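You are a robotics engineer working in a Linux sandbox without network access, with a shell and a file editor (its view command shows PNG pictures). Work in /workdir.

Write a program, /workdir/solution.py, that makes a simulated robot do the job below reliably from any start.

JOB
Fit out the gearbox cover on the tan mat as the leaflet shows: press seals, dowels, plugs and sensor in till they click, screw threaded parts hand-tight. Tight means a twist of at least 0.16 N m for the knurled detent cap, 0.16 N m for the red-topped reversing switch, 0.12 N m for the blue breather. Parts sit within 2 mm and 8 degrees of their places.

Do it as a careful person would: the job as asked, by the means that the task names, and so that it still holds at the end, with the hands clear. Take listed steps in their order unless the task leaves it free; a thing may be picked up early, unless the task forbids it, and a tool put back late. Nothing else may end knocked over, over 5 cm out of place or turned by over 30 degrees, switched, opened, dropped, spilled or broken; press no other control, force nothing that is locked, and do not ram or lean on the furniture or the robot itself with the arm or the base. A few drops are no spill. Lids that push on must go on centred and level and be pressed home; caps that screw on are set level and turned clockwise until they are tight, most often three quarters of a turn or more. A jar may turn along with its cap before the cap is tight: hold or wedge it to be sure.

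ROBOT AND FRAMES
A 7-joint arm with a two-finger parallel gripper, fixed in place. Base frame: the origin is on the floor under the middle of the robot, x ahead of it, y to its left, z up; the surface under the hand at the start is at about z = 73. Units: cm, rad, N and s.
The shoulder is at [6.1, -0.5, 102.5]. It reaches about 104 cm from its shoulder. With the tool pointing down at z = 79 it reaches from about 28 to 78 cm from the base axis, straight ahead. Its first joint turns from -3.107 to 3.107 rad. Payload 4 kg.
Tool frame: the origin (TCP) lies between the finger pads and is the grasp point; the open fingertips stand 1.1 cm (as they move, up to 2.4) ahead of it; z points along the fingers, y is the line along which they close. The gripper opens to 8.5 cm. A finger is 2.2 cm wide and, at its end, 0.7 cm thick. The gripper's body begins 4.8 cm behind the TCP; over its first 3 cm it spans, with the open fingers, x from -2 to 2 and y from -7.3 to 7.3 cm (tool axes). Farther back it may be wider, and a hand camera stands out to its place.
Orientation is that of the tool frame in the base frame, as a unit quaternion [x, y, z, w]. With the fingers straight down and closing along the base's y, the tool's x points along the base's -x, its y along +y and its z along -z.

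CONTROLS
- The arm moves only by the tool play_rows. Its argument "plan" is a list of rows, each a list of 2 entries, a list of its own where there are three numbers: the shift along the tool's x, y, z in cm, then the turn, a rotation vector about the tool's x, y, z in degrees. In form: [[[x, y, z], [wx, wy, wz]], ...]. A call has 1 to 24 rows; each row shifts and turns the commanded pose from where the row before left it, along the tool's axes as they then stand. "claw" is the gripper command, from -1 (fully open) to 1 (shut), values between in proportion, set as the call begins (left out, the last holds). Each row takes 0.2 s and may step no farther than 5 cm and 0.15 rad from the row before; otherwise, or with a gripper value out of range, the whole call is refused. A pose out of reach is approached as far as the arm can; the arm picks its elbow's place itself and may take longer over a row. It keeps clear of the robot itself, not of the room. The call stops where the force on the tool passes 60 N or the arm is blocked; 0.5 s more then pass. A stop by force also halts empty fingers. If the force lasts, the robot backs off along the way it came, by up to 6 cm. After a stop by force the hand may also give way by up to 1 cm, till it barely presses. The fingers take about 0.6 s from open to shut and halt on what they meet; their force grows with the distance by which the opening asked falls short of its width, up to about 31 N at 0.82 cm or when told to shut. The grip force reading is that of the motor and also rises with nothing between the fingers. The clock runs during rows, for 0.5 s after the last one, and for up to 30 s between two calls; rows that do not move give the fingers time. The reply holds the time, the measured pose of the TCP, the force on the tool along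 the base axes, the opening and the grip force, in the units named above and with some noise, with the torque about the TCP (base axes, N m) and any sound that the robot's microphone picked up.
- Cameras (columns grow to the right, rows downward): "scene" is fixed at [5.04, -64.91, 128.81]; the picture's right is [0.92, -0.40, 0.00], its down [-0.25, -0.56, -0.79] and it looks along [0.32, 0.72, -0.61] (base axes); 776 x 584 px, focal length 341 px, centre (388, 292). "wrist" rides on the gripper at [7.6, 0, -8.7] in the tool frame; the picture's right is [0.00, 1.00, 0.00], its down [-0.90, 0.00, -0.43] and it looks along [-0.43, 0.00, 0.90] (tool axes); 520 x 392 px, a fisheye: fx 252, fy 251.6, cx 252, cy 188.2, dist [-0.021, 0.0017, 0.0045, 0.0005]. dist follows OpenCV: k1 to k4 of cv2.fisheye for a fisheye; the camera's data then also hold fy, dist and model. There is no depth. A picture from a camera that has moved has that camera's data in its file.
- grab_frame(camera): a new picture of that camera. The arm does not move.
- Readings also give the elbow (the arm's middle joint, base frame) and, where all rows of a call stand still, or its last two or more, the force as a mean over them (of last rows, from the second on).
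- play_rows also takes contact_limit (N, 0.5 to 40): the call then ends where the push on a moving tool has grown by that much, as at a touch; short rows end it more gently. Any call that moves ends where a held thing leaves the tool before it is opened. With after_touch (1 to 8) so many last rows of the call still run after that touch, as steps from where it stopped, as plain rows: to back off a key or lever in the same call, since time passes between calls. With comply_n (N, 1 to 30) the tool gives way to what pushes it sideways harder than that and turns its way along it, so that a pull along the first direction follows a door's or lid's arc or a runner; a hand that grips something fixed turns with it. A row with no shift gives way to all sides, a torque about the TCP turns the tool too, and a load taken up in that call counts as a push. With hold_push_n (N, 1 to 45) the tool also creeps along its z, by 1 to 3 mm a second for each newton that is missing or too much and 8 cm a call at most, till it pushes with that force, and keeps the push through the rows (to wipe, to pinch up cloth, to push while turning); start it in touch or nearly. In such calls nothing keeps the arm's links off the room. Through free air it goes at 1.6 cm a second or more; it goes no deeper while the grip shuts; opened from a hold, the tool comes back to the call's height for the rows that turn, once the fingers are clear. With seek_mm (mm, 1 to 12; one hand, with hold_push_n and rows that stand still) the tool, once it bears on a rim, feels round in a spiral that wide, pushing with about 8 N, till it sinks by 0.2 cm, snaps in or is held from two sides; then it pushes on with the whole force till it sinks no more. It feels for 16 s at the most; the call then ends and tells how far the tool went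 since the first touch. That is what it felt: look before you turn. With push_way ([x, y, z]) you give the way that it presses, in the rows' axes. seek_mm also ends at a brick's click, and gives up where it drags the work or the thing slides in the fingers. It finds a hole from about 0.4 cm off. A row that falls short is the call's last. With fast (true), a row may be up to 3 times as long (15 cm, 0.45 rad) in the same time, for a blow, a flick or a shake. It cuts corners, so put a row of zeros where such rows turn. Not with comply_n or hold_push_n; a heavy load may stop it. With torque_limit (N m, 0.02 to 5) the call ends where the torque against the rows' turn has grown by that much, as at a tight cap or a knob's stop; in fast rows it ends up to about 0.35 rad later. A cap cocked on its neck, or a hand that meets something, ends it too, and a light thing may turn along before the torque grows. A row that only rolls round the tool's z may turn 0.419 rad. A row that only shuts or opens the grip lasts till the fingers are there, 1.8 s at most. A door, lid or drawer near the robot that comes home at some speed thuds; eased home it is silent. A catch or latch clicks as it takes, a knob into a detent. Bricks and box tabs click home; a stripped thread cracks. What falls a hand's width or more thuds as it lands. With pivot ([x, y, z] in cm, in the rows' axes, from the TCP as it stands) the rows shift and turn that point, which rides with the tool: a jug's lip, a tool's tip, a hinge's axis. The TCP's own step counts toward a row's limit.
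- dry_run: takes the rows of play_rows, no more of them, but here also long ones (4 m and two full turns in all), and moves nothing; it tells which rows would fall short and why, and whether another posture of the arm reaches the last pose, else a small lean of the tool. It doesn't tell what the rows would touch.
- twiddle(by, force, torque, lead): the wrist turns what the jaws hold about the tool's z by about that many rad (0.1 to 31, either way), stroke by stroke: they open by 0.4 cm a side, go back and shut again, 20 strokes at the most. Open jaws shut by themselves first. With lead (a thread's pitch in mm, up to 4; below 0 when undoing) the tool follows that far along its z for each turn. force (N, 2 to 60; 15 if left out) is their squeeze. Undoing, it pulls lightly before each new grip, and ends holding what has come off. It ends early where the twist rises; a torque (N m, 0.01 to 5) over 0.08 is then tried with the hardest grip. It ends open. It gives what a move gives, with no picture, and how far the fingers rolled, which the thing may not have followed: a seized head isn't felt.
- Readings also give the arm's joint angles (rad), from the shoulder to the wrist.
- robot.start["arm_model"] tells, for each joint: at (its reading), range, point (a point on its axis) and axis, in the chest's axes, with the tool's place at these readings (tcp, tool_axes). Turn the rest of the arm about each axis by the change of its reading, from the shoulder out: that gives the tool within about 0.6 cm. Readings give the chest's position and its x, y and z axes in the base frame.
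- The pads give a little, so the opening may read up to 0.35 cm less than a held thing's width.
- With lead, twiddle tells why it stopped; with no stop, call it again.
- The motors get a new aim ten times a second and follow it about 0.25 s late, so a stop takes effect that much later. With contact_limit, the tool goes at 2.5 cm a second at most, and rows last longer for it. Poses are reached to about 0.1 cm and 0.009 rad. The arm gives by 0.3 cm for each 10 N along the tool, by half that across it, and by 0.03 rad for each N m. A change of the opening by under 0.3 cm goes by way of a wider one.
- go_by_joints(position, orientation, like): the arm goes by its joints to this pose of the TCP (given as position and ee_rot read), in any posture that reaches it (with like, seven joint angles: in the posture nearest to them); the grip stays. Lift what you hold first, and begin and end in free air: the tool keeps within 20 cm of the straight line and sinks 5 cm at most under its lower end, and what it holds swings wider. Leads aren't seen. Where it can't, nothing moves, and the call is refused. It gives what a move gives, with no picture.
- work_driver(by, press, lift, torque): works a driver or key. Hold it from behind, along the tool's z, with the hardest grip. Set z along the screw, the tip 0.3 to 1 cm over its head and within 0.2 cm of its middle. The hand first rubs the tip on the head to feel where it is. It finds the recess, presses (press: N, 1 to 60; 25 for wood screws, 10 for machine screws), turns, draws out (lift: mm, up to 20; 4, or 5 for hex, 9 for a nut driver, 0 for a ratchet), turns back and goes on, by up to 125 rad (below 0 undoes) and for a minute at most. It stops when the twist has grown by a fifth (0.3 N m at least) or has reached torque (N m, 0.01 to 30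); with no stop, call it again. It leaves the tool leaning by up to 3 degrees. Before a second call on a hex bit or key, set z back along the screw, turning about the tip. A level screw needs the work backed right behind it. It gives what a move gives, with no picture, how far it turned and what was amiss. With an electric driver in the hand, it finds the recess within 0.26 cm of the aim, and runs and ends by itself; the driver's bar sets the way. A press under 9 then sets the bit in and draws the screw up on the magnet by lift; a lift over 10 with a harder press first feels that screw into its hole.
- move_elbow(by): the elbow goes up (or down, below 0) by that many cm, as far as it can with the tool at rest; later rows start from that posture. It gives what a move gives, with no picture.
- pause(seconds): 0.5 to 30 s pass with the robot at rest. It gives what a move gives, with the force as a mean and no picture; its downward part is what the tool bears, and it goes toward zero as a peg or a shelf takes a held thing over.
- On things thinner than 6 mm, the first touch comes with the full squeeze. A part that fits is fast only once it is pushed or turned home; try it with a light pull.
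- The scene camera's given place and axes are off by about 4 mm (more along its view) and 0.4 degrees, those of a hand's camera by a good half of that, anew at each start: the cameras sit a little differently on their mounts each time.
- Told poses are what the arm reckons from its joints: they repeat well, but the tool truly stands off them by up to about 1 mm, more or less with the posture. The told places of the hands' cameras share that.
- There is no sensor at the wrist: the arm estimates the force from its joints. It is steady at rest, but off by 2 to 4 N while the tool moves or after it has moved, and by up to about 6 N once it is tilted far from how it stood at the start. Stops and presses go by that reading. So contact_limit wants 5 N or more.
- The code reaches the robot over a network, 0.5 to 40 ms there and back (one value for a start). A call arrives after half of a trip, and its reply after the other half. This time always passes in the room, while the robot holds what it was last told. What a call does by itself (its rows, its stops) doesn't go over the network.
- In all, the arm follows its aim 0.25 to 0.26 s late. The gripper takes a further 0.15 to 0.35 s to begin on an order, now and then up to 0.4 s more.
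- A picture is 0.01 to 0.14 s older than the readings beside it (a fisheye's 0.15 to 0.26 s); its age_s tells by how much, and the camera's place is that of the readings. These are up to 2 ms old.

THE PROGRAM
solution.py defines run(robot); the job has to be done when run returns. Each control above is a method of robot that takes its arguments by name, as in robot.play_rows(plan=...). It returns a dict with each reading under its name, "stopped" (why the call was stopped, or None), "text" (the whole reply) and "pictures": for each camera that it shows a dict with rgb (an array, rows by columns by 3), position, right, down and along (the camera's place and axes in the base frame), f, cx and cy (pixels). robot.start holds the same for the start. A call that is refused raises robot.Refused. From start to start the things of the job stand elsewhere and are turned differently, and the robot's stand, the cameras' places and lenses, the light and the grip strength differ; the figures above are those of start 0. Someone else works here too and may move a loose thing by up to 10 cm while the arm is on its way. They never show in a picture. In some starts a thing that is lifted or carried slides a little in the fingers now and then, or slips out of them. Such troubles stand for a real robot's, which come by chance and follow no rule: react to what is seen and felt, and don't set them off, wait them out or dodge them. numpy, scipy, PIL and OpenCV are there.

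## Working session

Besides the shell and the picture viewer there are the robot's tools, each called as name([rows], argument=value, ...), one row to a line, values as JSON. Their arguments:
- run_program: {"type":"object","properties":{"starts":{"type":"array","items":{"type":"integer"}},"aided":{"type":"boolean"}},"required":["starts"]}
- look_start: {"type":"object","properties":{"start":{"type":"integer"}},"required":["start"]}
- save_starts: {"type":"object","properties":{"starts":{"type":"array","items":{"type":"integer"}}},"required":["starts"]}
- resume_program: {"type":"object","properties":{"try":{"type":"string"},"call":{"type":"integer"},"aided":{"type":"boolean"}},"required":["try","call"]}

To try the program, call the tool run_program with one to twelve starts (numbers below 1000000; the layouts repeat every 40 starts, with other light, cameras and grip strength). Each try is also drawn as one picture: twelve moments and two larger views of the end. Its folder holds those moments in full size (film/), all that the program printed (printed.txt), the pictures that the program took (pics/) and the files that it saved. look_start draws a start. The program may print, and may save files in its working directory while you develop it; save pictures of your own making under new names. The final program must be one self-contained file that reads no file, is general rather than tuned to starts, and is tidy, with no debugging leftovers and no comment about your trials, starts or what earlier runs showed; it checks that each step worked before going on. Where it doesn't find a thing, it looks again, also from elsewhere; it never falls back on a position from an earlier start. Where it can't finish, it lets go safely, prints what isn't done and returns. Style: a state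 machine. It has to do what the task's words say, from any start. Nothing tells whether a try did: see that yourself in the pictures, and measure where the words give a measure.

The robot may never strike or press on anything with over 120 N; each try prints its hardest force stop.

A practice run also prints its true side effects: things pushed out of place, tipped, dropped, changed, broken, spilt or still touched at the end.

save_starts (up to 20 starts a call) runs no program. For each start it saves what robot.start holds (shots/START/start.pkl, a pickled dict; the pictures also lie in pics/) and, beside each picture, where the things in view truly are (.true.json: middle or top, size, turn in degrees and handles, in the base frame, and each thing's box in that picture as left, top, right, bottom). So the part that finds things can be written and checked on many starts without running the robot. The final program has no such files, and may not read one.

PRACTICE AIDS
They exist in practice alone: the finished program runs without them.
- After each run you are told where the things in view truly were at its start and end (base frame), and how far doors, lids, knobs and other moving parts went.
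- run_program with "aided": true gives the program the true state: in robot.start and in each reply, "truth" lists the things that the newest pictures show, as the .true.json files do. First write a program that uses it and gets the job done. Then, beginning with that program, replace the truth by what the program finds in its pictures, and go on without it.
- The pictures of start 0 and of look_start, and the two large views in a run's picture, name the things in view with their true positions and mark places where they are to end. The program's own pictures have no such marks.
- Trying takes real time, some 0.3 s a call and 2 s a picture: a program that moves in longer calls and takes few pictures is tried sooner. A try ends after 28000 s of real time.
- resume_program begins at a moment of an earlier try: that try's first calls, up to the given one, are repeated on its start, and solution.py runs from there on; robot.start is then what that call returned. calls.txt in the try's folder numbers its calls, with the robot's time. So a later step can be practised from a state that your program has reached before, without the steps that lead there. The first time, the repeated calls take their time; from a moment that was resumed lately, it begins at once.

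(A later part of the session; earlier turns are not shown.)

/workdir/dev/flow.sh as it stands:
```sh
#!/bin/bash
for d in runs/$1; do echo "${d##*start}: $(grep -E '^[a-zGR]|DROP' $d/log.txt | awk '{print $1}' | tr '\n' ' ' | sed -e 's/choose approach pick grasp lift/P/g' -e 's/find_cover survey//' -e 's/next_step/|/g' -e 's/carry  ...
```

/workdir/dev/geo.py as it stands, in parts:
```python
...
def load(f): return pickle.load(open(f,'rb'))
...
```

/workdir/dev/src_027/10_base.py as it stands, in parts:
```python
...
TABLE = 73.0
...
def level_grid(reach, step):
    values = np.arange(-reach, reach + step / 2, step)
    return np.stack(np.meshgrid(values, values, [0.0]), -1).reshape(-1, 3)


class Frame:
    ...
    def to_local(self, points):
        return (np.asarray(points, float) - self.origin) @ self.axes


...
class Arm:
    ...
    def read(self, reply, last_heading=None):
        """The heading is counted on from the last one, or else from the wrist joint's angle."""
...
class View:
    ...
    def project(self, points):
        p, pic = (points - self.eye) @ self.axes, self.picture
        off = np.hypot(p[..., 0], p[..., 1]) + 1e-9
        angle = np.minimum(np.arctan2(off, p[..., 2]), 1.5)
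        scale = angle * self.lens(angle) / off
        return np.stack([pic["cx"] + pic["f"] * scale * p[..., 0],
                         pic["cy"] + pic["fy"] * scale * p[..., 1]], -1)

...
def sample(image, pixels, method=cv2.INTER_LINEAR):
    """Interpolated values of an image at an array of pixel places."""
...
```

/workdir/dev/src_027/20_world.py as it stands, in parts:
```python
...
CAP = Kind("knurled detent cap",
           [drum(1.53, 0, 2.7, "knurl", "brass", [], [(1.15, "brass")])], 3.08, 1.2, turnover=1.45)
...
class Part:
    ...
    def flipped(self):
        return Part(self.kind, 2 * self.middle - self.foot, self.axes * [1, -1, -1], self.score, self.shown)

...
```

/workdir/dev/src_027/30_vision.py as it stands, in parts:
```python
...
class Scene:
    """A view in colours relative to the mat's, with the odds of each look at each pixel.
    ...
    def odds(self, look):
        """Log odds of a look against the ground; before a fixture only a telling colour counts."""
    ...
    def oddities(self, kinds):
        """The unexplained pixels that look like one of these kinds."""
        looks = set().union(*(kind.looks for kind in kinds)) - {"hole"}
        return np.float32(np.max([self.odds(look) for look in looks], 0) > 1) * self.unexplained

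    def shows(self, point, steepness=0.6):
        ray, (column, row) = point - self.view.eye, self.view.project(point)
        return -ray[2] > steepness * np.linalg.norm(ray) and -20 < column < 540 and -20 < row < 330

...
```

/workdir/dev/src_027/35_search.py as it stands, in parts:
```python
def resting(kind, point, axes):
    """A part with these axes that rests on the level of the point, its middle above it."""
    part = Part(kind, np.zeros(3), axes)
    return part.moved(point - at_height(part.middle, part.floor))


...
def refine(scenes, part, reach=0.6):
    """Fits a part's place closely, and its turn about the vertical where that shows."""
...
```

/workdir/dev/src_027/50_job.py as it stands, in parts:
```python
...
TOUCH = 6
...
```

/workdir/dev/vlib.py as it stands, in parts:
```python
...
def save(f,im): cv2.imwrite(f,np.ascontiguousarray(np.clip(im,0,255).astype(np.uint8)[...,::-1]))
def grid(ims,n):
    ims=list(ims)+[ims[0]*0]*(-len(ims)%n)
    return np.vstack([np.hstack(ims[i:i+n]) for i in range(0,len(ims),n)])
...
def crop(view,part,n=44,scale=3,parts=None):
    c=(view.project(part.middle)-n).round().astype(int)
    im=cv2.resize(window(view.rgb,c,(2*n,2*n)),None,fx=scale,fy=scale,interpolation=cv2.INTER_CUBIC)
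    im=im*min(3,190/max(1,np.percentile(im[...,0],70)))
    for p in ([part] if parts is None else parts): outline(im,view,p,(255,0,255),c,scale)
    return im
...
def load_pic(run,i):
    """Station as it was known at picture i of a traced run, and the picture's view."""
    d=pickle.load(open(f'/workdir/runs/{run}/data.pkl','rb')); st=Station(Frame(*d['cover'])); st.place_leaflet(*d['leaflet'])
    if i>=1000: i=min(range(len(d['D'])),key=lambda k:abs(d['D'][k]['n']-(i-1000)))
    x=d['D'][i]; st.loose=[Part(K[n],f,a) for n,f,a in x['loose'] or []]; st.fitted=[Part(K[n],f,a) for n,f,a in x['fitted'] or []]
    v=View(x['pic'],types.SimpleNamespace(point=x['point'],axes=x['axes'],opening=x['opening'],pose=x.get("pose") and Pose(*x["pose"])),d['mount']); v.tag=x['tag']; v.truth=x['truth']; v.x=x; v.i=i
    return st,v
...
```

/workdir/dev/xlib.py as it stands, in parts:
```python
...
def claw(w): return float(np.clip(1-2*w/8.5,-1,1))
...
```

run_program(starts=[181,186,191,192,274,275,276,277,278,279], aided=true)

```text
start 181: the program ran to its end; ended at 1222 s after 599 calls; force stops 0; side effects: none; picture: runs/027_start181/film.png
truly, at the start (base frame, cm): large ball bearing middle [40.6, 49.2, 73.8], turned -58.0 degrees; small ball bearing middle [52.6, -15.3, 73.7], turned 54.0 degrees; detent plunger middle [46.5, 3.3, 74.9], turned -1.0 degrees; green detent spring middle [51.5, 36.9, 74.3], turned 37.0 degrees; large oil seal middle [68.4, 45.5, 73.6], turned -130.0 degrees; small oil seal middle [41.0, 20.9, 73.6], turned -44.0 degrees; hollow dowel middle [63.9, 38.5, 74.1], turned -128.0 degrees; hollow dowel middle [40.9, -4.1, 74.1], turned 83.0 degrees; yellow port plug middle [39.5, 29.6, 73.8], turned 163.0 degrees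; yellow port plug middle [40.4, 37.3, 73.8], turned -117.0 degrees; yellow port plug middle [51.3, 50.4, 73.8], turned 147.0 degrees; knurled detent cap middle [56.5, 37.2, 74.3], turned -108.0 degrees; black speed sensor middle [70.2, -14.2, 75.2], turned 80.0 degrees; red-topped reversing switch middle [42.3, 9.5, 74.6], turned 54.0 degrees; blue breather middle [36.4, 9.5, 74.7], turned 163.0 degrees; bronze planet bush middle [42.0, 60.0, 74.2], turned 125.0 degrees
truly, at the end (base frame, cm): large ball bearing middle [57.4, 23.8, 77.0], turned -90.0 degrees; large oil seal middle [57.4, 23.8, 77.5], turned -76.0 degrees; small oil seal middle [60.6, 16.6, 77.5], turned -36.0 degrees; hollow dowel middle [63.0, 2.3, 77.3], turned -164.0 degrees; hollow dowel middle [51.4, 27.7, 77.3], turned 123.0 degrees; yellow port plug middle [63.6, 21.2, 77.3], turned 143.0 degrees; yellow port plug middle [51.2, 22.0, 77.3], turned -139.0 degrees; yellow port plug middle [52.0, 16.8, 77.3], turned -178.0 degrees; knurled detent cap middle [62.2, 10.4, 79.2], turned -126.0 degrees; black speed sensor middle [54.6, 11.4, 78.6], turned -90.0 degrees; red-topped reversing switch middle [52.0, 3.8, 78.4], turned 57.0 degrees; blue breather middle [58.4, 5.2, 78.8], turned 158.0 degrees; gearbox cover leaflet middle [78.6, 18.5, 86.3], turned -90.0 degrees
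All parts are fitted.

start 186: the program ran to its end; ended at 3162 s after 1306 calls; force stops 0; side effects: none; picture: runs/027_start186/film.png
truly, at the start (base frame, cm): large ball bearing middle [49.0, 66.6, 73.8], turned 150.0 degrees; small ball bearing middle [42.4, 27.0, 73.7], turned -74.0 degrees; detent plunger middle [64.1, 5.1, 74.9], turned 128.0 degrees; green detent spring middle [65.2, 20.8, 74.3], turned 17.0 degrees; large oil seal middle [38.3, 59.0, 73.6], turned 1.0 degrees; small oil seal middle [71.9, 11.3, 73.6], turned -47.0 degrees; hollow dowel middle [44.4, 32.5, 74.1], turned 122.0 degrees; hollow dowel middle [62.9, 17.3, 74.1], turned 157.0 degrees; yellow port plug middle [33.0, 41.9, 73.8], turned -149.0 degrees; yellow port plug middle [25.3, 50.3, 73.8], turned 37.0 degrees; yellow port plug middle [53.7, 20.9, 73.8], turned -56.0 degrees; knurled detent cap middle [34.4, 49.0, 74.3], turned -35.0 degrees; black speed sensor middle [49.2, 30.9, 75.2], turned -74.0 degrees; red-topped reversing switch middle [88.8, 25.5, 74.6], turned 119.0 degrees; blue breather middle [64.8, 12.9, 74.7], turned -123.0 degrees; gearbox cover leaflet middle [74.7, 51.1, 86.3], turned -44.0 degrees
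truly, at the end (base frame, cm): large ball bearing middle [52.0, 43.2, 77.0], turned -177.0 degrees; small ball bearing middle [48.8, 31.0, 73.7], turned -148.0 degrees; large oil seal middle [52.1, 43.3, 77.5], turned -14.0 degrees; small oil seal middle [71.9, 11.3, 73.6], turned -47.0 degrees; hollow dowel middle [45.1, 41.8, 77.3], turned 127.0 degrees; hollow dowel middle [71.2, 32.0, 77.3], turned 174.0 degrees; yellow port plug middle [58.3, 45.8, 77.3], turned -166.0 degrees; yellow port plug middle [53.2, 34.5, 77.3], turned -169.0 degrees; yellow port plug middle [48.9, 37.6, 77.3], turned -83.0 degrees; knurled detent cap middle [64.9, 37.2, 79.2], turned -120.0 degrees; black speed sensor middle [58.8, 32.5, 78.6], turned -45.0 degrees; red-topped reversing switch middle [56.6, 13.0, 74.3], turned -60.0 degrees; blue breather middle [65.9, 30.8, 78.8], turned -102.0 degrees; gearbox cover leaflet middle [74.7, 51.1, 86.3], turned -44.0 degrees
Not done: small ball bearing (small): the hand has no room to take it.
Not done: small oil seal (small): the part below it is not in.
Not done: red-topped reversing switch (switch): it took too many tries.

start 191: the program ran to its end; ended at 2025 s after 1030 calls; force stops 0; side effects: none; picture: runs/027_start191/film.png
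truly, at the start (base frame, cm): large ball bearing middle [51.6, 39.1, 73.8], turned 69.0 degrees; small ball bearing middle [55.1, 2.5, 73.7], turned -168.0 degrees; detent plunger middle [44.1, 15.1, 74.9], turned 32.0 degrees; green detent spring middle [32.5, 26.5, 74.3], turned -127.0 degrees; large oil seal middle [38.6, 30.7, 73.6], turned -52.0 degrees; small oil seal middle [85.4, -1.1, 73.6], turned -94.0 degrees; hollow dowel middle [30.1, 37.9, 74.1], turned -124.0 degrees; hollow dowel middle [48.4, 13.3, 74.1], turned 72.0 degrees; yellow port plug middle [46.8, 33.2, 73.8], turned 128.0 degrees; yellow port plug middle [33.1, 19.9, 73.8], turned 97.0 degrees; yellow port plug middle [60.2, -1.5, 73.8], turned 139.0 degrees; knurled detent cap middle [37.7, 45.2, 74.3], turned -143.0 degrees; black speed sensor middle [55.6, 11.2, 75.2], turned -140.0 degrees; red-topped reversing switch middle [46.0, 9.4, 74.6], turned -120.0 degrees; blue breather middle [77.4, -7.1, 74.7], turned 171.0 degrees; bronze planet bush middle [19.1, 40.3, 74.2], turned 170.0 degrees
truly, at the end (base frame, cm): large ball bearing middle [55.6, 25.6, 77.0], turned 24.0 degrees; detent plunger middle [68.4, 19.5, 78.1], turned 28.0 degrees; green detent spring middle [68.4, 19.4, 78.5], turned -100.0 degrees; large oil seal middle [55.6, 25.6, 77.5], turned -74.0 degrees; small oil seal middle [62.9, 22.8, 77.5], turned -100.0 degrees; hollow dowel middle [74.8, 14.3, 77.3], turned -168.0 degrees; hollow dowel middle [48.6, 24.1, 77.3], turned 87.0 degrees; yellow port plug middle [52.5, 19.9, 77.3], turned 112.0 degrees; yellow port plug middle [56.7, 16.8, 77.3], turned 62.0 degrees; yellow port plug middle [61.8, 28.1, 77.3], turned -142.0 degrees; knurled detent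 cap middle [41.3, 39.4, 74.3], turned 169.0 degrees; black speed sensor middle [62.4, 14.8, 78.6], turned -45.0 degrees; red-topped reversing switch middle [65.9, 7.6, 78.4], turned -166.0 degrees; blue breather middle [69.4, 13.1, 78.8], turned 174.0 degrees; gearbox cover leaflet middle [76.9, 34.5, 86.3], turned -45.0 degrees
Not done: knurled detent cap (detent): it was not found.

start 192: the program ran to its end; ended at 2760 s after 1263 calls; force stops 0; side effects: none; picture: runs/027_start192/film.png
truly, at the start (base frame, cm): large ball bearing middle [45.1, 44.7, 73.8], turned 176.0 degrees; small ball bearing middle [39.9, 14.0, 73.7], turned -55.0 degrees; detent plunger middle [69.3, 3.7, 74.9], turned -159.0 degrees; green detent spring middle [33.4, 23.1, 74.3], turned 110.0 degrees; large oil seal middle [30.5, 44.4, 73.6], turned -10.0 degrees; small oil seal middle [62.9, -2.1, 73.6], turned -53.0 degrees; hollow dowel middle [39.5, 59.8, 74.1], turned 34.0 degrees; hollow dowel middle [75.2, 7.9, 74.1], turned -13.0 degrees; yellow port plug middle [27.8, 35.7, 73.8], turned 119.0 degrees; yellow port plug middle [44.8, 9.3, 73.8], turned 79.0 degrees; yellow port plug middle [30.9, 27.1, 73.8], turned -178.0 degrees; knurled detent cap middle [34.7, 33.2, 74.3], turned -131.0 degrees; black speed sensor middle [80.1, 17.1, 75.2], turned 136.0 degrees; red-topped reversing switch middle [53.2, 5.9, 74.6], turned 175.0 degrees; blue breather middle [49.8, 13.8, 74.7], turned -45.0 degrees; planet gear middle [21.6, 55.5, 74.2], turned 42.0 degrees
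truly, at the end (base frame, cm): large ball bearing middle [50.4, 40.6, 74.6], turned 115.0 degrees; small ball bearing middle [55.9, 29.8, 76.9], turned -35.0 degrees; large oil seal middle [30.5, 44.4, 73.6], turned -10.0 degrees; small oil seal middle [55.9, 29.8, 77.5], turned 5.0 degrees; hollow dowel middle [41.5, 31.2, 77.3], turned 10.0 degrees; hollow dowel middle [67.7, 21.4, 77.3], turned 31.0 degrees; yellow port plug middle [45.4, 27.0, 77.3], turned 91.0 degrees; yellow port plug middle [49.6, 23.9, 77.3], turned -37.0 degrees; yellow port plug middle [54.7, 35.2, 77.3], turned -144.0 degrees; knurled detent cap middle [61.4, 26.6, 79.2], turned 74.0 degrees; black speed sensor middle [55.3, 21.9, 78.6], turned -45.0 degrees; red-topped reversing switch middle [58.8, 14.7, 78.4], turned 25.0 degrees; blue breather middle [62.4, 20.2, 78.8], turned -37.0 degrees; gearbox cover leaflet middle [67.5, 44.1, 86.3], turned -45.0 degrees
Not done: large ball bearing (large): it was not found.
Not done: large oil seal (large): the part below it is not in.

start 274: the program ran to its end; ended at 1945 s after 960 calls; force stops 0; side effects: none; picture: runs/027_start274/film.png
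truly, at the start (base frame, cm): large ball bearing middle [30.7, 55.7, 73.8], turned 10.0 degrees; small ball bearing middle [73.8, 11.1, 73.7], turned 148.0 degrees; detent plunger middle [74.7, 30.7, 74.9], turned -150.0 degrees; green detent spring middle [44.9, 27.6, 74.3], turned 70.0 degrees; large oil seal middle [35.5, 64.4, 73.6], turned 32.0 degrees; small oil seal middle [59.8, 15.9, 73.6], turned -28.0 degrees; hollow dowel middle [44.0, 54.5, 74.1], turned -168.0 degrees; hollow dowel middle [67.9, 10.2, 74.1], turned -57.0 degrees; yellow port plug middle [44.2, 66.1, 73.8], turned 34.0 degrees; yellow port plug middle [36.0, 50.8, 73.8], turned 8.0 degrees; yellow port plug middle [48.2, 56.7, 73.8], turned 76.0 degrees; knurled detent cap middle [26.8, 46.9, 74.3], turned -120.0 degrees; black speed sensor middle [51.9, 17.9, 75.2], turned 128.0 degrees; red-topped reversing switch middle [71.0, 4.5, 74.6], turned 103.0 degrees; blue breather middle [48.0, 21.0, 74.7], turned 42.0 degrees
truly, at the end (base frame, cm): large ball bearing middle [52.0, 43.3, 77.0], turned -29.0 degrees; small ball bearing middle [59.4, 40.4, 76.9], turned 157.0 degrees; large oil seal middle [52.1, 43.3, 77.5], turned -35.0 degrees; small oil seal middle [59.4, 40.4, 77.5], turned -21.0 degrees; hollow dowel middle [45.1, 41.8, 77.3], turned -171.0 degrees; hollow dowel middle [71.2, 32.0, 77.3], turned 57.0 degrees; yellow port plug middle [48.9, 37.6, 77.3], turned -2.0 degrees; yellow port plug middle [53.2, 34.5, 77.3], turned -49.0 degrees; yellow port plug middle [58.3, 45.8, 77.3], turned 59.0 degrees; knurled detent cap middle [64.9, 37.2, 79.2], turned -152.0 degrees; black speed sensor middle [58.8, 32.5, 78.6], turned -45.0 degrees; red-topped reversing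 switch middle [62.4, 25.3, 78.4], turned 150.0 degrees; blue breather middle [65.9, 30.8, 78.8], turned 106.0 degrees; gearbox cover leaflet middle [73.2, 53.5, 86.3], turned -45.0 degrees
All parts are fitted.

start 275: the program ran to its end; ended at 1757 s after 922 calls; force stops 0; side effects: ec dowel on the floor; picture: runs/027_start275/film.png
truly, at the start (base frame, cm): large ball bearing middle [42.9, 51.3, 73.8], turned -33.0 degrees; small ball bearing middle [83.6, 10.3, 73.7], turned -23.0 degrees; detent plunger middle [53.8, 12.6, 74.9], turned -152.0 degrees; green detent spring middle [24.3, 36.5, 74.3], turned -3.0 degrees; large oil seal middle [35.0, 42.2, 73.6], turned -67.0 degrees; small oil seal middle [63.2, 4.4, 73.6], turned 171.0 degrees; hollow dowel middle [48.0, 47.7, 74.1], turned -154.0 degrees; hollow dowel middle [47.3, 22.0, 74.1], turned 46.0 degrees; yellow port plug middle [50.2, 65.4, 73.8], turned -172.0 degrees; yellow port plug middle [36.8, 31.6, 73.8], turned -99.0 degrees; yellow port plug middle [48.0, 56.4, 73.8], turned 36.0 degrees; knurled detent cap middle [33.5, 56.6, 74.3], turned 102.0 degrees; black speed sensor middle [75.5, 7.2, 75.2], turned 8.0 degrees; red-topped reversing switch middle [85.2, 17.5, 74.6], turned -19.0 degrees; blue breather middle [52.4, 18.4, 74.7], turned -174.0 degrees; gearbox cover leaflet middle [74.2, 44.9, 86.3], turned -45.0 degrees
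truly, at the end (base frame, cm): large ball bearing middle [52.1, 36.2, 77.0], turned -50.0 degrees; small ball bearing middle [59.4, 33.4, 76.9], turned -31.0 degrees; large oil seal middle [52.1, 36.2, 77.5], turned -87.0 degrees; small oil seal middle [59.4, 33.4, 77.5], turned -143.0 degrees; hollow dowel middle [47.7, -21.0, 0.7], turned 42.0 degrees; hollow dowel middle [45.1, 34.7, 77.3], turned 56.0 degrees; yellow port plug middle [53.2, 27.4, 77.3], turned 147.0 degrees; yellow port plug middle [58.3, 38.7, 77.3], turned -79.0 degrees; yellow port plug middle [48.9, 30.5, 77.3], turned 13.0 degrees; knurled detent cap middle [64.9, 30.1, 79.2], turned 73.0 degrees; black speed sensor middle [58.8, 25.4, 78.6], turned -44.0 degrees; red-topped reversing switch middle [62.4, 18.2, 78.4], turned -34.0 degrees; blue breather middle [65.9, 23.7, 78.8], turned -148.0 degrees; gearbox cover leaflet middle [74.2, 44.9, 86.3], turned -45.0 degrees
Not done: hollow dowel (dowel 2): it was not found.

start 276: the program ran to its end; ended at 1234 s after 615 calls; force stops 0; side effects: ec dowel on the floor; picture: runs/027_start276/film.png
truly, at the start (base frame, cm): large ball bearing middle [43.4, 73.3, 73.8], turned 89.0 degrees; small ball bearing middle [88.0, 28.3, 73.7], turned -62.0 degrees; detent plunger middle [77.9, 11.2, 74.9], turned -139.0 degrees; green detent spring middle [44.3, 50.4, 74.3], turned -36.0 degrees; large oil seal middle [34.3, 63.9, 73.6], turned -12.0 degrees; small oil seal middle [68.6, 4.7, 73.6], turned -35.0 degrees; hollow dowel middle [36.8, 38.8, 74.1], turned 159.0 degrees; hollow dowel middle [55.3, 16.1, 74.1], turned 57.0 degrees; yellow port plug middle [29.0, 40.1, 73.8], turned -127.0 degrees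; yellow port plug middle [22.6, 51.6, 73.8], turned -84.0 degrees; yellow port plug middle [36.9, 47.7, 73.8], turned -134.0 degrees; knurled detent cap middle [42.7, 33.3, 74.3], turned -138.0 degrees; black speed sensor middle [60.9, 11.5, 75.2], turned 5.0 degrees; red-topped reversing switch middle [52.0, 23.1, 74.6], turned 28.0 degrees; blue breather middle [50.8, 29.0, 74.7], turned -81.0 degrees
truly, at the end (base frame, cm): large ball bearing middle [52.1, 43.2, 77.0], turned 67.0 degrees; small ball bearing middle [59.4, 40.5, 76.9], turned -60.0 degrees; large oil seal middle [52.1, 43.3, 77.5], turned -34.0 degrees; small oil seal middle [59.4, 40.4, 77.5], turned 62.0 degrees; hollow dowel middle [45.1, 41.8, 77.3], turned 85.0 degrees; yellow port plug middle [48.9, 37.6, 77.3], turned -148.0 degrees; yellow port plug middle [53.2, 34.5, 77.3], turned -165.0 degrees; yellow port plug middle [58.3, 45.8, 77.3], turned -119.0 degrees; knurled detent cap middle [64.9, 37.2, 79.2], turned -143.0 degrees; black speed sensor middle [58.8, 32.5, 78.6], turned -44.0 degrees; red-topped reversing switch middle [62.4, 25.3, 78.4], turned 30.0 degrees; blue breather middle [65.9, 30.8, 78.8], turned -96.0 degrees; gearbox cover leaflet middle [69.6, 55.3, 86.3], turned -48.0 degrees
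Not done: hollow dowel (dowel 2): it was not found.

start 277: the program ran to its end; ended at 1951 s after 914 calls; force stops 0; side effects: none; picture: runs/027_start277/film.png
truly, at the start (base frame, cm): large ball bearing middle [49.5, 69.2, 73.8], turned 137.0 degrees; small ball bearing middle [63.8, 13.8, 73.7], turned -118.0 degrees; detent plunger middle [41.8, 34.5, 74.9], turned 144.0 degrees; green detent spring middle [74.2, 16.7, 74.3], turned 13.0 degrees; large oil seal middle [23.1, 59.2, 73.6], turned -56.0 degrees; small oil seal middle [67.4, 6.7, 73.6], turned -27.0 degrees; hollow dowel middle [43.7, 56.0, 74.1], turned 52.0 degrees; hollow dowel middle [76.0, 19.7, 74.1], turned -141.0 degrees; yellow port plug middle [42.1, 28.4, 73.8], turned -177.0 degrees; yellow port plug middle [33.3, 60.1, 73.8], turned 72.0 degrees; yellow port plug middle [55.8, 13.5, 73.8], turned 114.0 degrees; knurled detent cap middle [47.4, 75.8, 74.3], turned -19.0 degrees; black speed sensor middle [48.5, 23.7, 75.2], turned 98.0 degrees; red-topped reversing switch middle [82.2, 22.7, 74.6], turned -98.0 degrees; blue breather middle [58.6, 18.8, 74.7], turned -85.0 degrees
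truly, at the end (base frame, cm): large ball bearing middle [48.5, 46.8, 77.0], turned -177.0 degrees; small ball bearing middle [55.9, 44.0, 76.9], turned -80.0 degrees; large oil seal middle [48.5, 46.8, 77.5], turned -78.0 degrees; small oil seal middle [55.9, 44.0, 77.5], turned -58.0 degrees; hollow dowel middle [67.7, 35.6, 77.3], turned 24.0 degrees; hollow dowel middle [41.5, 45.3, 77.3], turned -100.0 degrees; yellow port plug middle [49.6, 38.0, 77.3], turned 146.0 degrees; yellow port plug middle [54.7, 49.3, 77.3], turned 69.0 degrees; yellow port plug middle [45.4, 41.1, 77.3], turned 147.0 degrees; knurled detent cap middle [61.4, 40.7, 79.2], turned -51.0 degrees; black speed sensor middle [55.3, 36.1, 78.6], turned -45.0 degrees; red-topped reversing switch middle [58.8, 28.8, 78.4], turned -143.0 degrees; blue breather middle [62.4, 34.4, 78.8], turned -2.0 degrees; gearbox cover leaflet middle [71.2, 54.4, 86.3], turned -43.0 degrees
All parts are fitted.

start 278: the program ran to its end; ended at 1377 s after 670 calls; force stops 0; side effects: none; picture: runs/027_start278/film.png
truly, at the start (base frame, cm): large ball bearing middle [36.7, 51.1, 73.8], turned -71.0 degrees; small ball bearing middle [49.2, 25.8, 73.7], turned 93.0 degrees; detent plunger middle [55.4, 20.6, 74.9], turned 54.0 degrees; green detent spring middle [59.0, 22.6, 74.3], turned 12.0 degrees; large oil seal middle [39.5, 73.2, 73.6], turned -30.0 degrees; small oil seal middle [83.5, 29.0, 73.6], turned 70.0 degrees; hollow dowel middle [36.9, 64.0, 74.1], turned -123.0 degrees; hollow dowel middle [62.0, 10.2, 74.1], turned 31.0 degrees; yellow port plug middle [46.2, 59.9, 73.8], turned 5.0 degrees; yellow port plug middle [26.0, 46.2, 73.8], turned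 134.0 degrees; yellow port plug middle [39.8, 58.7, 73.8], turned -123.0 degrees; knurled detent cap middle [42.3, 32.9, 74.3], turned -101.0 degrees; black speed sensor middle [65.6, 13.8, 75.2], turned -11.0 degrees; red-topped reversing switch middle [76.8, 17.0, 74.6], turned 177.0 degrees; blue breather middle [60.1, 17.4, 74.7], turned -171.0 degrees
truly, at the end (base frame, cm): large ball bearing middle [48.5, 46.8, 77.0], turned -129.0 degrees; small ball bearing middle [55.8, 44.0, 76.9], turned 117.0 degrees; large oil seal middle [48.5, 46.8, 77.5], turned -14.0 degrees; small oil seal middle [55.9, 44.0, 77.5], turned 73.0 degrees; hollow dowel middle [67.7, 35.6, 77.3], turned -158.0 degrees; hollow dowel middle [41.5, 45.3, 77.3], turned 66.0 degrees; yellow port plug middle [49.6, 38.0, 77.3], turned -47.0 degrees; yellow port plug middle [54.7, 49.3, 77.3], turned 128.0 degrees; yellow port plug middle [45.4, 41.1, 77.3], turned -128.0 degrees; knurled detent cap middle [61.4, 40.7, 79.2], turned -101.0 degrees; black speed sensor middle [55.3, 36.1, 78.6], turned -45.0 degrees; red-topped reversing switch middle [58.8, 28.8, 78.4], turned 94.0 degrees; blue breather middle [62.4, 34.4, 78.8], turned -139.0 degrees; gearbox cover leaflet middle [69.0, 57.7, 86.3], turned -45.0 degrees
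All parts are fitted.

start 279: the program ran to its end; ended at 3176 s after 1492 calls; force stops 0; side effects: none; picture: runs/027_start279/film.png
truly, at the start (base frame, cm): large ball bearing middle [39.4, 25.7, 73.8], turned 62.0 degrees; small ball bearing middle [59.3, 1.2, 73.7], turned -2.0 degrees; detent plunger middle [67.9, -3.9, 74.9], turned 146.0 degrees; green detent spring middle [34.8, 19.6, 74.3], turned 33.0 degrees; large oil seal middle [38.1, 41.7, 73.6], turned -167.0 degrees; small oil seal middle [84.4, 0.7, 73.6], turned 5.0 degrees; hollow dowel middle [30.9, 36.3, 74.1], turned 102.0 degrees; hollow dowel middle [73.9, -4.6, 74.1], turned 65.0 degrees; yellow port plug middle [44.1, 30.8, 73.8], turned -97.0 degrees; yellow port plug middle [46.4, 14.7, 73.8], turned 164.0 degrees; yellow port plug middle [42.7, 10.5, 73.8], turned 27.0 degrees; knurled detent cap middle [46.5, 37.7, 74.3], turned -122.0 degrees; black speed sensor middle [51.4, 5.3, 75.2], turned 73.0 degrees; red-topped reversing switch middle [75.9, -10.2, 74.6], turned -20.0 degrees; blue breather middle [87.9, 12.4, 74.7], turned 151.0 degrees
truly, at the end (base frame, cm): large ball bearing middle [55.6, 25.6, 77.0], turned 51.0 degrees; small ball bearing middle [62.9, 22.7, 76.9], turned 51.0 degrees; detent plunger middle [63.9, 22.3, 79.5], turned 162.0 degrees; green detent spring middle [34.8, 19.6, 74.3], turned 33.0 degrees; large oil seal middle [55.6, 25.6, 77.5], turned -161.0 degrees; small oil seal middle [48.6, 23.9, 77.1], turned 176.0 degrees; hollow dowel middle [48.6, 24.1, 77.4], turned 53.0 degrees; hollow dowel middle [76.0, 19.2, 73.7], turned 134.0 degrees; yellow port plug middle [56.7, 16.8, 77.2], turned -163.0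 degrees; yellow port plug middle [61.8, 28.1, 77.3], turned 172.0 degrees; yellow port plug middle [52.5, 19.9, 77.3], turned 35.0 degrees; knurled detent cap middle [46.5, 37.7, 74.3], turned -122.0 degrees; black speed sensor middle [62.4, 14.8, 78.6], turned -45.0 degrees; red-topped reversing switch middle [65.9, 7.6, 78.4], turned -106.0 degrees; blue breather middle [69.4, 13.1, 78.8], turned 3.0 degrees; gearbox cover leaflet middle [74.3, 36.6, 86.3], turned -44.0 degrees
Not done: small oil seal (small): it was not found.
Not done: detent plunger (detent): it was not found.
Not done: green detent spring (detent): the part below it is not in.
Not done: knurled detent cap (detent): the part below it is not in.
Not done: hollow dowel (dowel 2): it took too many tries.
```

```bash
cd /workdir; dev/flow.sh '027_*' | sed -e 's/P carry DROP lost/D/g' -e 's/P set_down DROP lost/D/g' -e 's/set_down inspect/SI/g' -e 's/search/s/g' -e 's/choose/c/g' -e 's/approach/a/g' -e 's/pick grasp lift/pgl/g' | tr '|' '\n' | awk '/^[0-9]+:/{printf "\n%s", $1; k=0; next} {k++; if (length($0)>48 || /GAVE|REFUSED/) printf "\n   [%d] %s", k, substr($0,1,330)}'; grep -c DROP runs/027_*/log.txt | cut -d: -f2 | tr '\n' ' '
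```

```text
181:
186:
   [2] D s P SI P carry lost s c inspect c sweep s c inspect c sweep s c inspect c sweep GAVE
   [4] GAVE
   [9] D s c inspect P SI c a c sweep pick s c inspect c sweep pick grasp s c inspect c a c a c sweep pick grasp s c inspect c a c a pick grasp s c inspect c a c a pick grasp s c inspect c a c a pick grasp s c GAVE
   [12] c a inspect D s c inspect P SI P lost s c inspect P SI .
191:
   [7] D s c inspect P SI P SI s c inspect s press s press s GAVE
192:
   [1] D s P lost s c a pick grasp s press s c a pick grasp s press s GAVE
   [3] GAVE
   [5] D s P lost s P set_down lost s c inspect P SI P SI .
274:
   [12] c inspect P SI D s P set_down P carry lost s c inspect P SI .
275:
   [12] D s press s press s press s GAVE
276:
   [12] c s GAVE
277:
278:
279:
   [4] D SI s GAVE
   [5] D s c a inspect s c a inspect s press s press s GAVE
   [6] GAVE
   [7] GAVE
   [12] D s c inspect s c inspect s c a pick grasp s c a pick grasp s c a pick grasp s c sweep s c a pick grasp s c a pick grasp s c a pick grasp s c a pick grasp s c a pick grasp s c sweep s c a pick grasp s c a pick grasp s c a pick grasp s c a pick grasp s c sweep s c sweep s c a pick grasp s c GAVE3 10 6 8 5 5 3 7 3 7 
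```

```bash
cd /workdir; cat > dev/stepl.sh <<'E'
#!/bin/bash
# stepl.sh RUN 'kind/bore regex' [lines]: the digest of one step
grep -v " picture " runs/$1/log.txt | awk -v k="$2" '/^choose /{on=($0~k)} on&&/^   [0-9]+ /{n=$1} on{print n":"$0}' | grep -E "^[0-9]*:(  (part|missing|TRUE|DROP|TRUTH (set_down|lost|press))|GAVE|sweep|.*heard|.*TOUCH|.*left the tool|   [0-9]+ t[0-9]+ 3 ..claw.: 1.0)" | sed -e 's/ j \[.*//' -e "s/[{}']//g" -e 's/contact_limit/lim/' -e 's/in hand.*//' -e 's/missing \[\] //' -e 's/; the commanded.*//' | cut -c1-150 | head -${3:-24}
E
chmod +x dev/stepl.sh; echo 186 small bearing; dev/stepl.sh 027_start186 'small ball' 20; echo 191 cap;  dev/stepl.sh 027_start191 'knurled' 30
```

```text
186 small bearing
74:  part [42.44 26.86 73.  ] axis [0. 0. 1.] q 1.75 grip cost 0.00 w 3.5 open 5.0 tilt 0
79:   79 t163 3 claw: 1.0 p[42.46, 26.86, 75.97] f[0, 2, 0] w3.44 g30.8 
80:  DROP cover at [64.3 36.8 83. ] local [ 4.3 -4.4 83. ] tilt 18
85:   85 t172 3 claw: 1.0 p[64.28, 36.64, 85.88] f[-1, 2, 1] w0.0 g18.4 
85:  TRUTH lost [65.0, 37.4, 79.2] yaw -63.0 tilt 0 z [78.5, 79.9] from bore [ 5.56 -2.95] 
101:  odd [(small ball b, [65.0, 37.3, 79.2], [-0.04, -0.03, 1.0], 9282, 5826)]
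101:  TRUE [([65.0, 37.4, 79.2], 0)]
103:  part [65.03 37.33 78.53] axis [-0.04 -0.03  1.  ] q 1.59 grip cost 1.05 w 3.5 open 5.0 tilt 0
107:   107 t224 3 claw: 1.0 p[64.98, 37.32, 81.6] f[0, 1, 2] w3.47 g30.6 
108:  TRUTH set_down [65.0, 37.3, 82.3] yaw -63.0 tilt 0 z [81.6, 83.0] from bore [ 5.56 -3.05] 
112:   112 t231 8 lim: 5 p[45.61, 24.81, 76.1] f[0, 0, 2] w3.47 g30.7 stopped in row 8: TOUCH
118:  odd []
118:  TRUE [([45.5, 24.8, 73.7], 0)]
122:  part [45.55 24.68 73.  ] axis [0. 0. 1.] q 1.70 grip cost 0.00 w 3.5 open 5.0 tilt 0
128:   128 t257 3 claw: 1.0 p[45.56, 24.73, 76.04] f[1, 2, 1] w3.44 g30.5 
131:   131 t262 12  p[58.37, 39.3, 82.54] f[0, 1, 0] w0.0 g24.5 stopped in row 12: the held thing left the tool
131:  TRUTH lost [52.1, 28.8, 74.7] yaw 146.0 tilt 90 z [72.9, 76.6] from bore [ -7.34 -11.55] 
147:  odd [(small ball b, [52.2, 28.7, 74.7], [0.54, 0.84, 0.0], 6902, 5617), (black speed , [45.7, 33.3, 74.2], [-0.87, 0.47, -0.14], 5971, 3901)]
147:  TRUE [([52.1, 28.8, 74.7], 90)]
151:  odd [(black speed , [45.7, 33.3, 74.2], [-0.87, 0.47, -0.14], 5971, 3901), (small ball b, [52.5, 29.3, 74.8], [0.61, -0.52, 0.6], 1952, 1341)]
191 cap
303:  part [37.67 45.06 73.  ] axis [-0. -0.  1.] q 1.83 grip cost 0.00 w 3.08 open 4.6 tilt 0
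311:   311 t502 3 claw: 1.0 p[37.67, 45.01, 76.51] f[1, 2, 0] w3.0 g43.8 
312:  DROP bore at [70.  20.1 86. ] local [ 6.6 -5.3 86. ] tilt 12
317:   317 t513 3 claw: 1.0 p[69.96, 20.12, 88.86] f[0, -1, 1] w0.0 g34.5 
317:  TRUTH lost [77.3, 18.0, 74.6] yaw 47.0 tilt 90 z [72.6, 76.5] from bore [ 8.94 -1.51] 
333:  odd [(knurled dete, [77.2, 18.0, 74.7], [-0.2, -0.11, 0.97], 5641, 3433)]
333:  TRUE [([77.3, 18.0, 74.6], 90)]
337:  odd [(knurled dete, [77.1, 17.9, 74.5], [0.71, -0.71, -0.0], 2233, 1636)]
337:  TRUE [([77.3, 18.0, 74.6], 90)]
339:  part [76.2  18.95 74.52] axis [ 0.68 -0.73 -0.  ] q 1.60 grip cost 9.92 w 2.7 open 4.2 tilt 10
345:   345 t580 3 claw: 1.0 p[77.01, 17.83, 77.34] f[1, 0, -1] w2.68 g43.9 
346:  TRUTH set_down [77.4, 18.0, 77.6] yaw 43.0 tilt 91 z [75.7, 79.6] from bore [ 9.04 -1.51] 
356:  odd [(knurled dete, [36.2, 30.3, 74.5], [0.51, -0.86, 0.0], 3236, 2538)]
356:  TRUE [([36.2, 30.4, 74.6], 90)]
360:  part [35.49 31.69 74.52] axis [ 0.51 -0.86  0.  ] q -0.34 grip cost 3.27 w 3.0432369998269237 open 4.5 tilt -25
365:   365 t617 3 claw: 1.0 p[36.52, 30.0, 75.93] f[0, 2, 0] w3.0 g43.8 
366:  TRUTH set_down [36.2, 30.4, 77.6] yaw 30.0 tilt 90 z [75.4, 79.8] from bore [-32.16  10.89] 
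381:  missing [knurled detent cap] odd []
406:  odd []
406:  TRUE [([41.3, 39.4, 74.3], 180)]
410:  missing [knurled detent cap] odd []
469:  missing [knurled detent cap] odd []
469:  TRUTH press [41.3, 39.4, 74.3] yaw 169.0 tilt 180 z [73.0, 75.7] from bore [-27.06  19.89]
521:  missing [knurled detent cap] odd []
521:  TRUTH press [41.3, 39.4, 74.3] yaw 169.0 tilt 180 z [73.0, 75.7] from bore [-27.06  19.89]
573:GAVE UP it was not found
573:  odd []
```

```bash
cd /workdir; echo 276 dowel2; dev/stepl.sh 027_start276 'dowel/dowel' 20;  echo 275; dev/stepl.sh 027_start275 'dowel 2' 6; echo 279 seal; dev/stepl.sh 027_start279 'small oil' 10; echo 279 plunger; dev/stepl.sh 027_start279 'plunger' 10
```

```text
276 dowel2
411:  part [36.81 38.7  73.  ] axis [0. 0. 1.] q 2.03 grip cost 0.00 w 1.4 open 2.9 tilt 0
416:   416 t932 3 claw: 1.0 p[36.8, 38.7, 76.63] f[-1, -1, 1] w1.4 g24.9 
417:  DROP cover at [55.2 31.6 85. ] local [-5.7 -1.6 85. ] tilt 3
422:   422 t939 3 claw: 1.0 p[55.19, 31.64, 87.99] f[-1, -1, 0] w0.0 g20.5 heard: thud, thud
422:  TRUTH lost [55.3, 16.1, 74.1] yaw 57.0 tilt 0 z [73.0, 75.2] from bore [ 10.3  -25.63] 
470:  missing [hollow dowel] odd []
470:  TRUE [([22.5, 31.2, 0.7], 90), ([55.3, 16.1, 74.1], 0)]
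472:  part [55.27 16.02 73.  ] axis [0. 0. 1.] q 2.00 grip cost 0.00 w 1.4 open 2.9 tilt 0
477:   477 t1026 3 claw: 1.0 p[55.23, 16.01, 76.74] f[0, -1, 0] w1.4 g24.8 
483:   483 t1034 8 lim: 6 p[45.02, 41.73, 80.87] f[1, -2, 2] w1.4 g25.1 stopped in row 8: TOUCH
487:  TRUTH press [45.0, 41.7, 77.7] yaw 85.0 tilt 4 z [76.5, 78.9] from bore [ 0.   -0.03]
491:   491 t1061 16 lim: 14 p[45.05, 41.8, 81.17] f[0, 0, 2] w0.0 g20.6 stopped in row 14: TOUCH
493:   493 t1065 17 lim: 26 p[45.01, 41.73, 80.78] f[-6, -2, 20] w0.0 g15.0 heard: snap
542:GAVE UP it was not found
542:  odd []
275
553:  part [47.91 47.62 73.  ] axis [0. 0. 1.] q 1.94 grip cost 0.00 w 1.4 open 2.9 tilt 0
560:   560 t1218 3 claw: 1.0 p[47.92, 47.62, 76.66] f[-1, 0, -1] w1.4 g42.8 
561:  DROP cover at [46.9 39.2 81. ] local [-1.2 14.5 81. ] tilt 8
565:   565 t1223 1  p[46.91, 39.17, 84.03] f[-1, 0, 0] w3.44 g0.0 heard: thud, thud, thud
566:   566 t1224 3 claw: 1.0 p[46.91, 39.16, 84.0] f[-1, 0, 0] w0.0 g34.7 
566:  TRUTH lost unseen
279 seal
198:  part [84.41  0.73 73.  ] axis [-0. -0.  1.] q 1.95 grip cost 1.43 w 4.5 open 6.0 tilt 12
205:  TRUTH set_down [84.4, 0.6, 76.4] yaw 5.0 tilt 0 z [75.8, 77.0] from bore [ 21.5  -22.16] 
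205:  DROP cover at [50.2 23.8 82. ] local [-4.9 11.3 82. ] tilt 9
210:   210 t386 3 claw: 1.0 p[50.22, 23.76, 84.93] f[0, -1, 1] w0.0 g18.3 
210:  TRUTH lost [49.4, 24.0, 77.3] yaw 50.0 tilt 16 z [76.0, 78.7] from bore [-13.5    1.24] 
213:  TRUTH set_down [49.4, 24.0, 77.3] yaw 50.0 tilt 16 z [76.0, 78.7] from bore [-13.5    1.24] 
223:  missing [small oil seal] odd []
269:GAVE UP it was not found
269:  odd []
279 plunger
283:  part [67.86 -3.88 73.  ] axis [0. 0. 1.] q 2.12 grip cost 0.00 w 0.82 open 2.3 tilt 0
289:   289 t566 3 claw: 1.0 p[67.87, -3.91, 77.94] f[0, -1, 0] w0.83 g23.2 
290:  DROP cover at [63.8 22.3 84. ] local [ 3.7  0.6 84. ] tilt 0
295:   295 t575 3 claw: 1.0 p[63.89, 22.3, 86.95] f[-1, -1, 0] w0.0 g17.3 
295:  TRUTH lost [63.9, 22.3, 79.5] yaw 162.0 tilt 0 z [77.6, 81.4] from bore [-4.52  2.79] 
311:  odd []
311:  TRUE [([63.9, 22.3, 79.5], 0)]
317:  missing [detent plunger] odd []
332:  odd []
332:  TRUE [([63.9, 22.3, 79.5], 0)]
```

```bash
cd /workdir; export OMP_NUM_THREADS=1; cat > /tmp/a.py <<'E'
exec(open('/workdir/dev/vlib.py').read())
d=pickle.load(open('/workdir/runs/027_start191/data.pkl','rb'))
L=[load_pic('027_start191',i) for i,x in enumerate(d['D']) if 381<x['n']<=412]
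st=L[0][0]; print([(v.x['n'],v.tag) for s,v in L], st.cover.to_local([41.3,39.4,73]).round(1))
true=resting(CAP,np.array([41.3,39.4,TABLE]),np.diag([1.,-1,-1]))
ims=[]
for s,v in L:
    sc=Scene(v,s)
    if sc.shows(true.middle):
        p=refine([sc],true,0.4); print(v.x['n'],v.tag,round(p.score),round(p.shown), round(refine([sc],true.flipped(),0.4).score), round(float(sample(sc.oddities([CAP]),v.project(true.middle+level_grid(1,0.3))).mean()),2))
        ims.append(crop(v,true,50,3,[]))
save('/tmp/a.png',grid(ims,4))
print([(p.kind.name,p.middle.round(1).tolist()) for p in L[-1][0].loose])
E
python /tmp/a.py
```

```text
[(382, 'inspect'), (384, 'search'), (386, 'search'), (389, 'search'), (391, 'search'), (393, 'search'), (395, 'search'), (397, 'search'), (399, 'search'), (401, 'search'), (403, 'search'), (405, 'search'), (407, 'search'), (409, 'inspect'), (411, 'inspect')] [-0.  28.6 73. ]
382 inspect -2547 1207 -2695 0.13
384 search 287 1245 115 0.34
386 search 1079 1267 829 0.62
391 search 0 0 0 0.0
393 search 199 465 87 0.6
399 search 793 691 650 0.69
401 search 1285 776 1119 0.77
403 search 579 440 480 0.8
409 inspect 2032 1186 1838 0.9
411 inspect -2609 1200 -2756 0.12
[('black speed sensor', [56.1, 10.6, 75.2]), ('red-topped reversing switch', [45.9, 9.4, 74.6]), ('yellow port plug', [46.8, 33.1, 73.8]), ('yellow port plug', [60.2, -1.5, 73.8]), ('yellow port plug', [33.0, 19.9, 73.8]), ('hollow dowel', [48.3, 13.3, 74.1]), ('blue breather', [77.4, -7.1, 74.7]), ('hollow dowel', [30.1, 37.8, 74.1]), ('knurled detent cap', [41.3, 39.3, 74.4])]
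```

View /tmp/a.png

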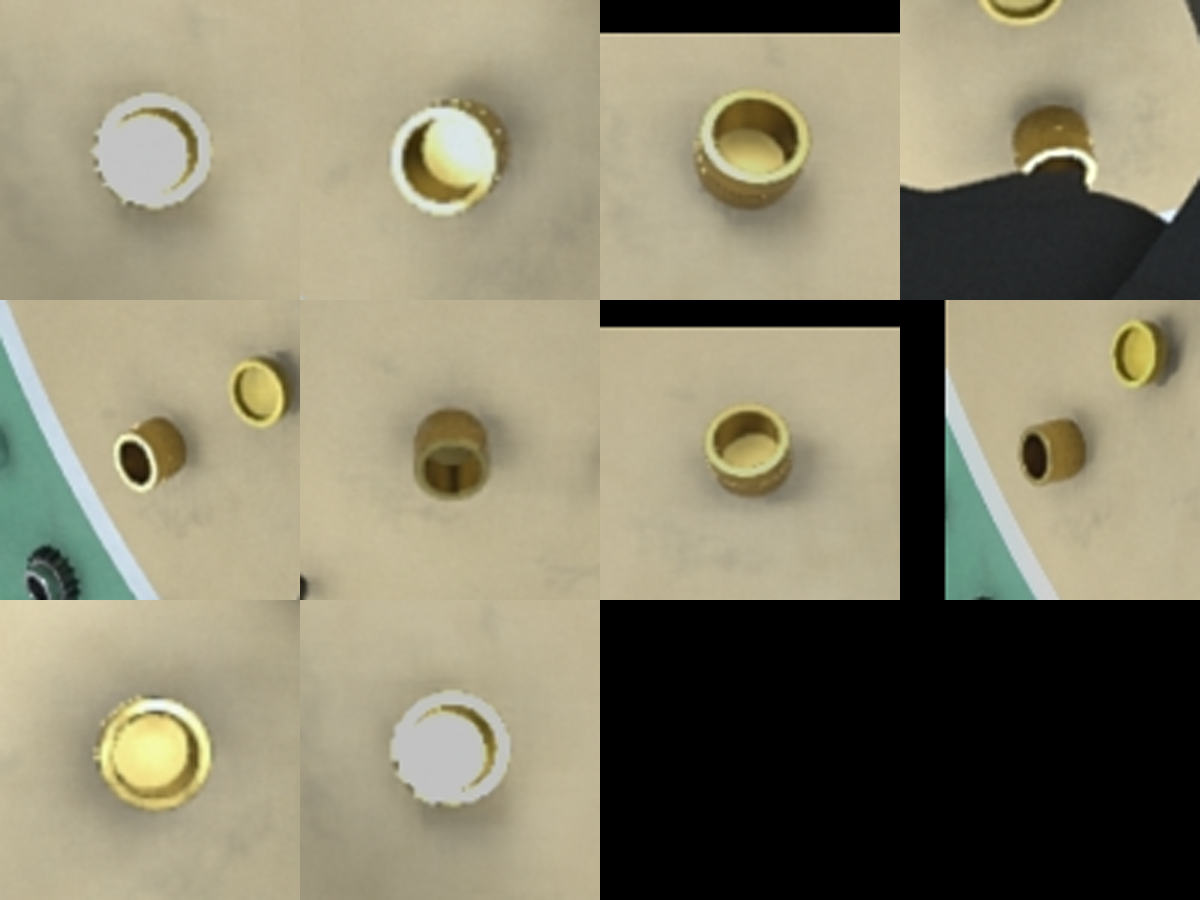

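```bash
cd /workdir; export OMP_NUM_THREADS=1; cat >> /tmp/a.py <<'E'
for s,v in L:
    if v.x['n'] in (382,411,384):
        sc=Scene(v,s); px=v.project(true.middle+[0,0,1.35]+level_grid(0.4,0.4)); print(sample(v.rgb,px).round().mean(0), sample(sc.colours,px).mean(0).round(2), np.median(v.rgb[sc.open],0), sample(sc.odds('brass'),px).mean(), sample(sc.ground,px).mean())
import collections
for r in sorted(glob.glob('/workdir/runs/02[237]_*'))[::2]:
    d=pickle.load(open(r+'/data.pkl','rb')); A=np.array([x['pic']['rgb'] for x in d['D'][:40:2]]); m=A.min(-1)
    print(r[-3:], np.median(A.reshape(-1,3)[::50],0), np.percentile(A[...,0],90), A.reshape(-1,3).max(0), f'{(m>=245).mean()*100:.2f} {(m>=225).mean()*100:.2f}', end=' | ')
E
python /tmp/a.py | tail -4
```

```text
[254.44444 254.55556 254.44444] [0.3  0.02 0.16] [211. 202. 169.] -2.6544774 2.5
[214.77777 213.55556 157.22223] [ 0.12 -0.06 -0.14] [179. 171. 142.] 0.9119132 2.5
[254.66667 254.66667 254.11111] [0.29 0.02 0.16] [212. 203. 170.] -2.7801862 2.5
206 [114.  112.5 100. ] 196.0 [255 255 255] 2.02 3.45 | 212 [126. 127. 118.] 205.0 [255 255 255] 2.57 5.07 | 216 [110. 104.  92.] 167.0 [255 255 255] 0.30 1.04 | 220 [99. 98. 91.] 163.0 [255 255 255] 0.74 1.30 | 223 [113. 111.  91.] 193.0 [255 255 255] 1.30 2.80 | 225 [120. 115.  97.] 197.0 [255 255 255] 1.41 2.30 | 227 [135. 129. 115.] 202.0 [255 255 255] 0.68 2.81 | 233 [124. 120. 102.] 202.0 [255 255 255] 0.51 4.04 | 239 [114. 101.  81.] 201.0 [255 255 255] 1.96 2.75 | 249 [122. 116. 103.] 191.0 [255 255 255] 1.25 1.96 | 258 [135. 126. 109.] 226.0 [255 255 255] 3.55 5.27 | 260 [116. 115. 104.] 191.0 [255 255 255] 1.63 2.84 | 181 [123. 122. 103.] 206.0 [255 255 255] 1.67 2.51 | 191 [134. 143. 128.] 216.0 [255 255 255] 3.49 6.28 | 274 [104.  98.  82.] 170.0 [255 247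 241] 0.00 0.40 | 276 [127. 123. 114.] 219.0 [255 255 255] 3.02 5.15 | 278 [131. 124. 106.] 205.0 [255 255 255] 1.24 2.55 | 
```

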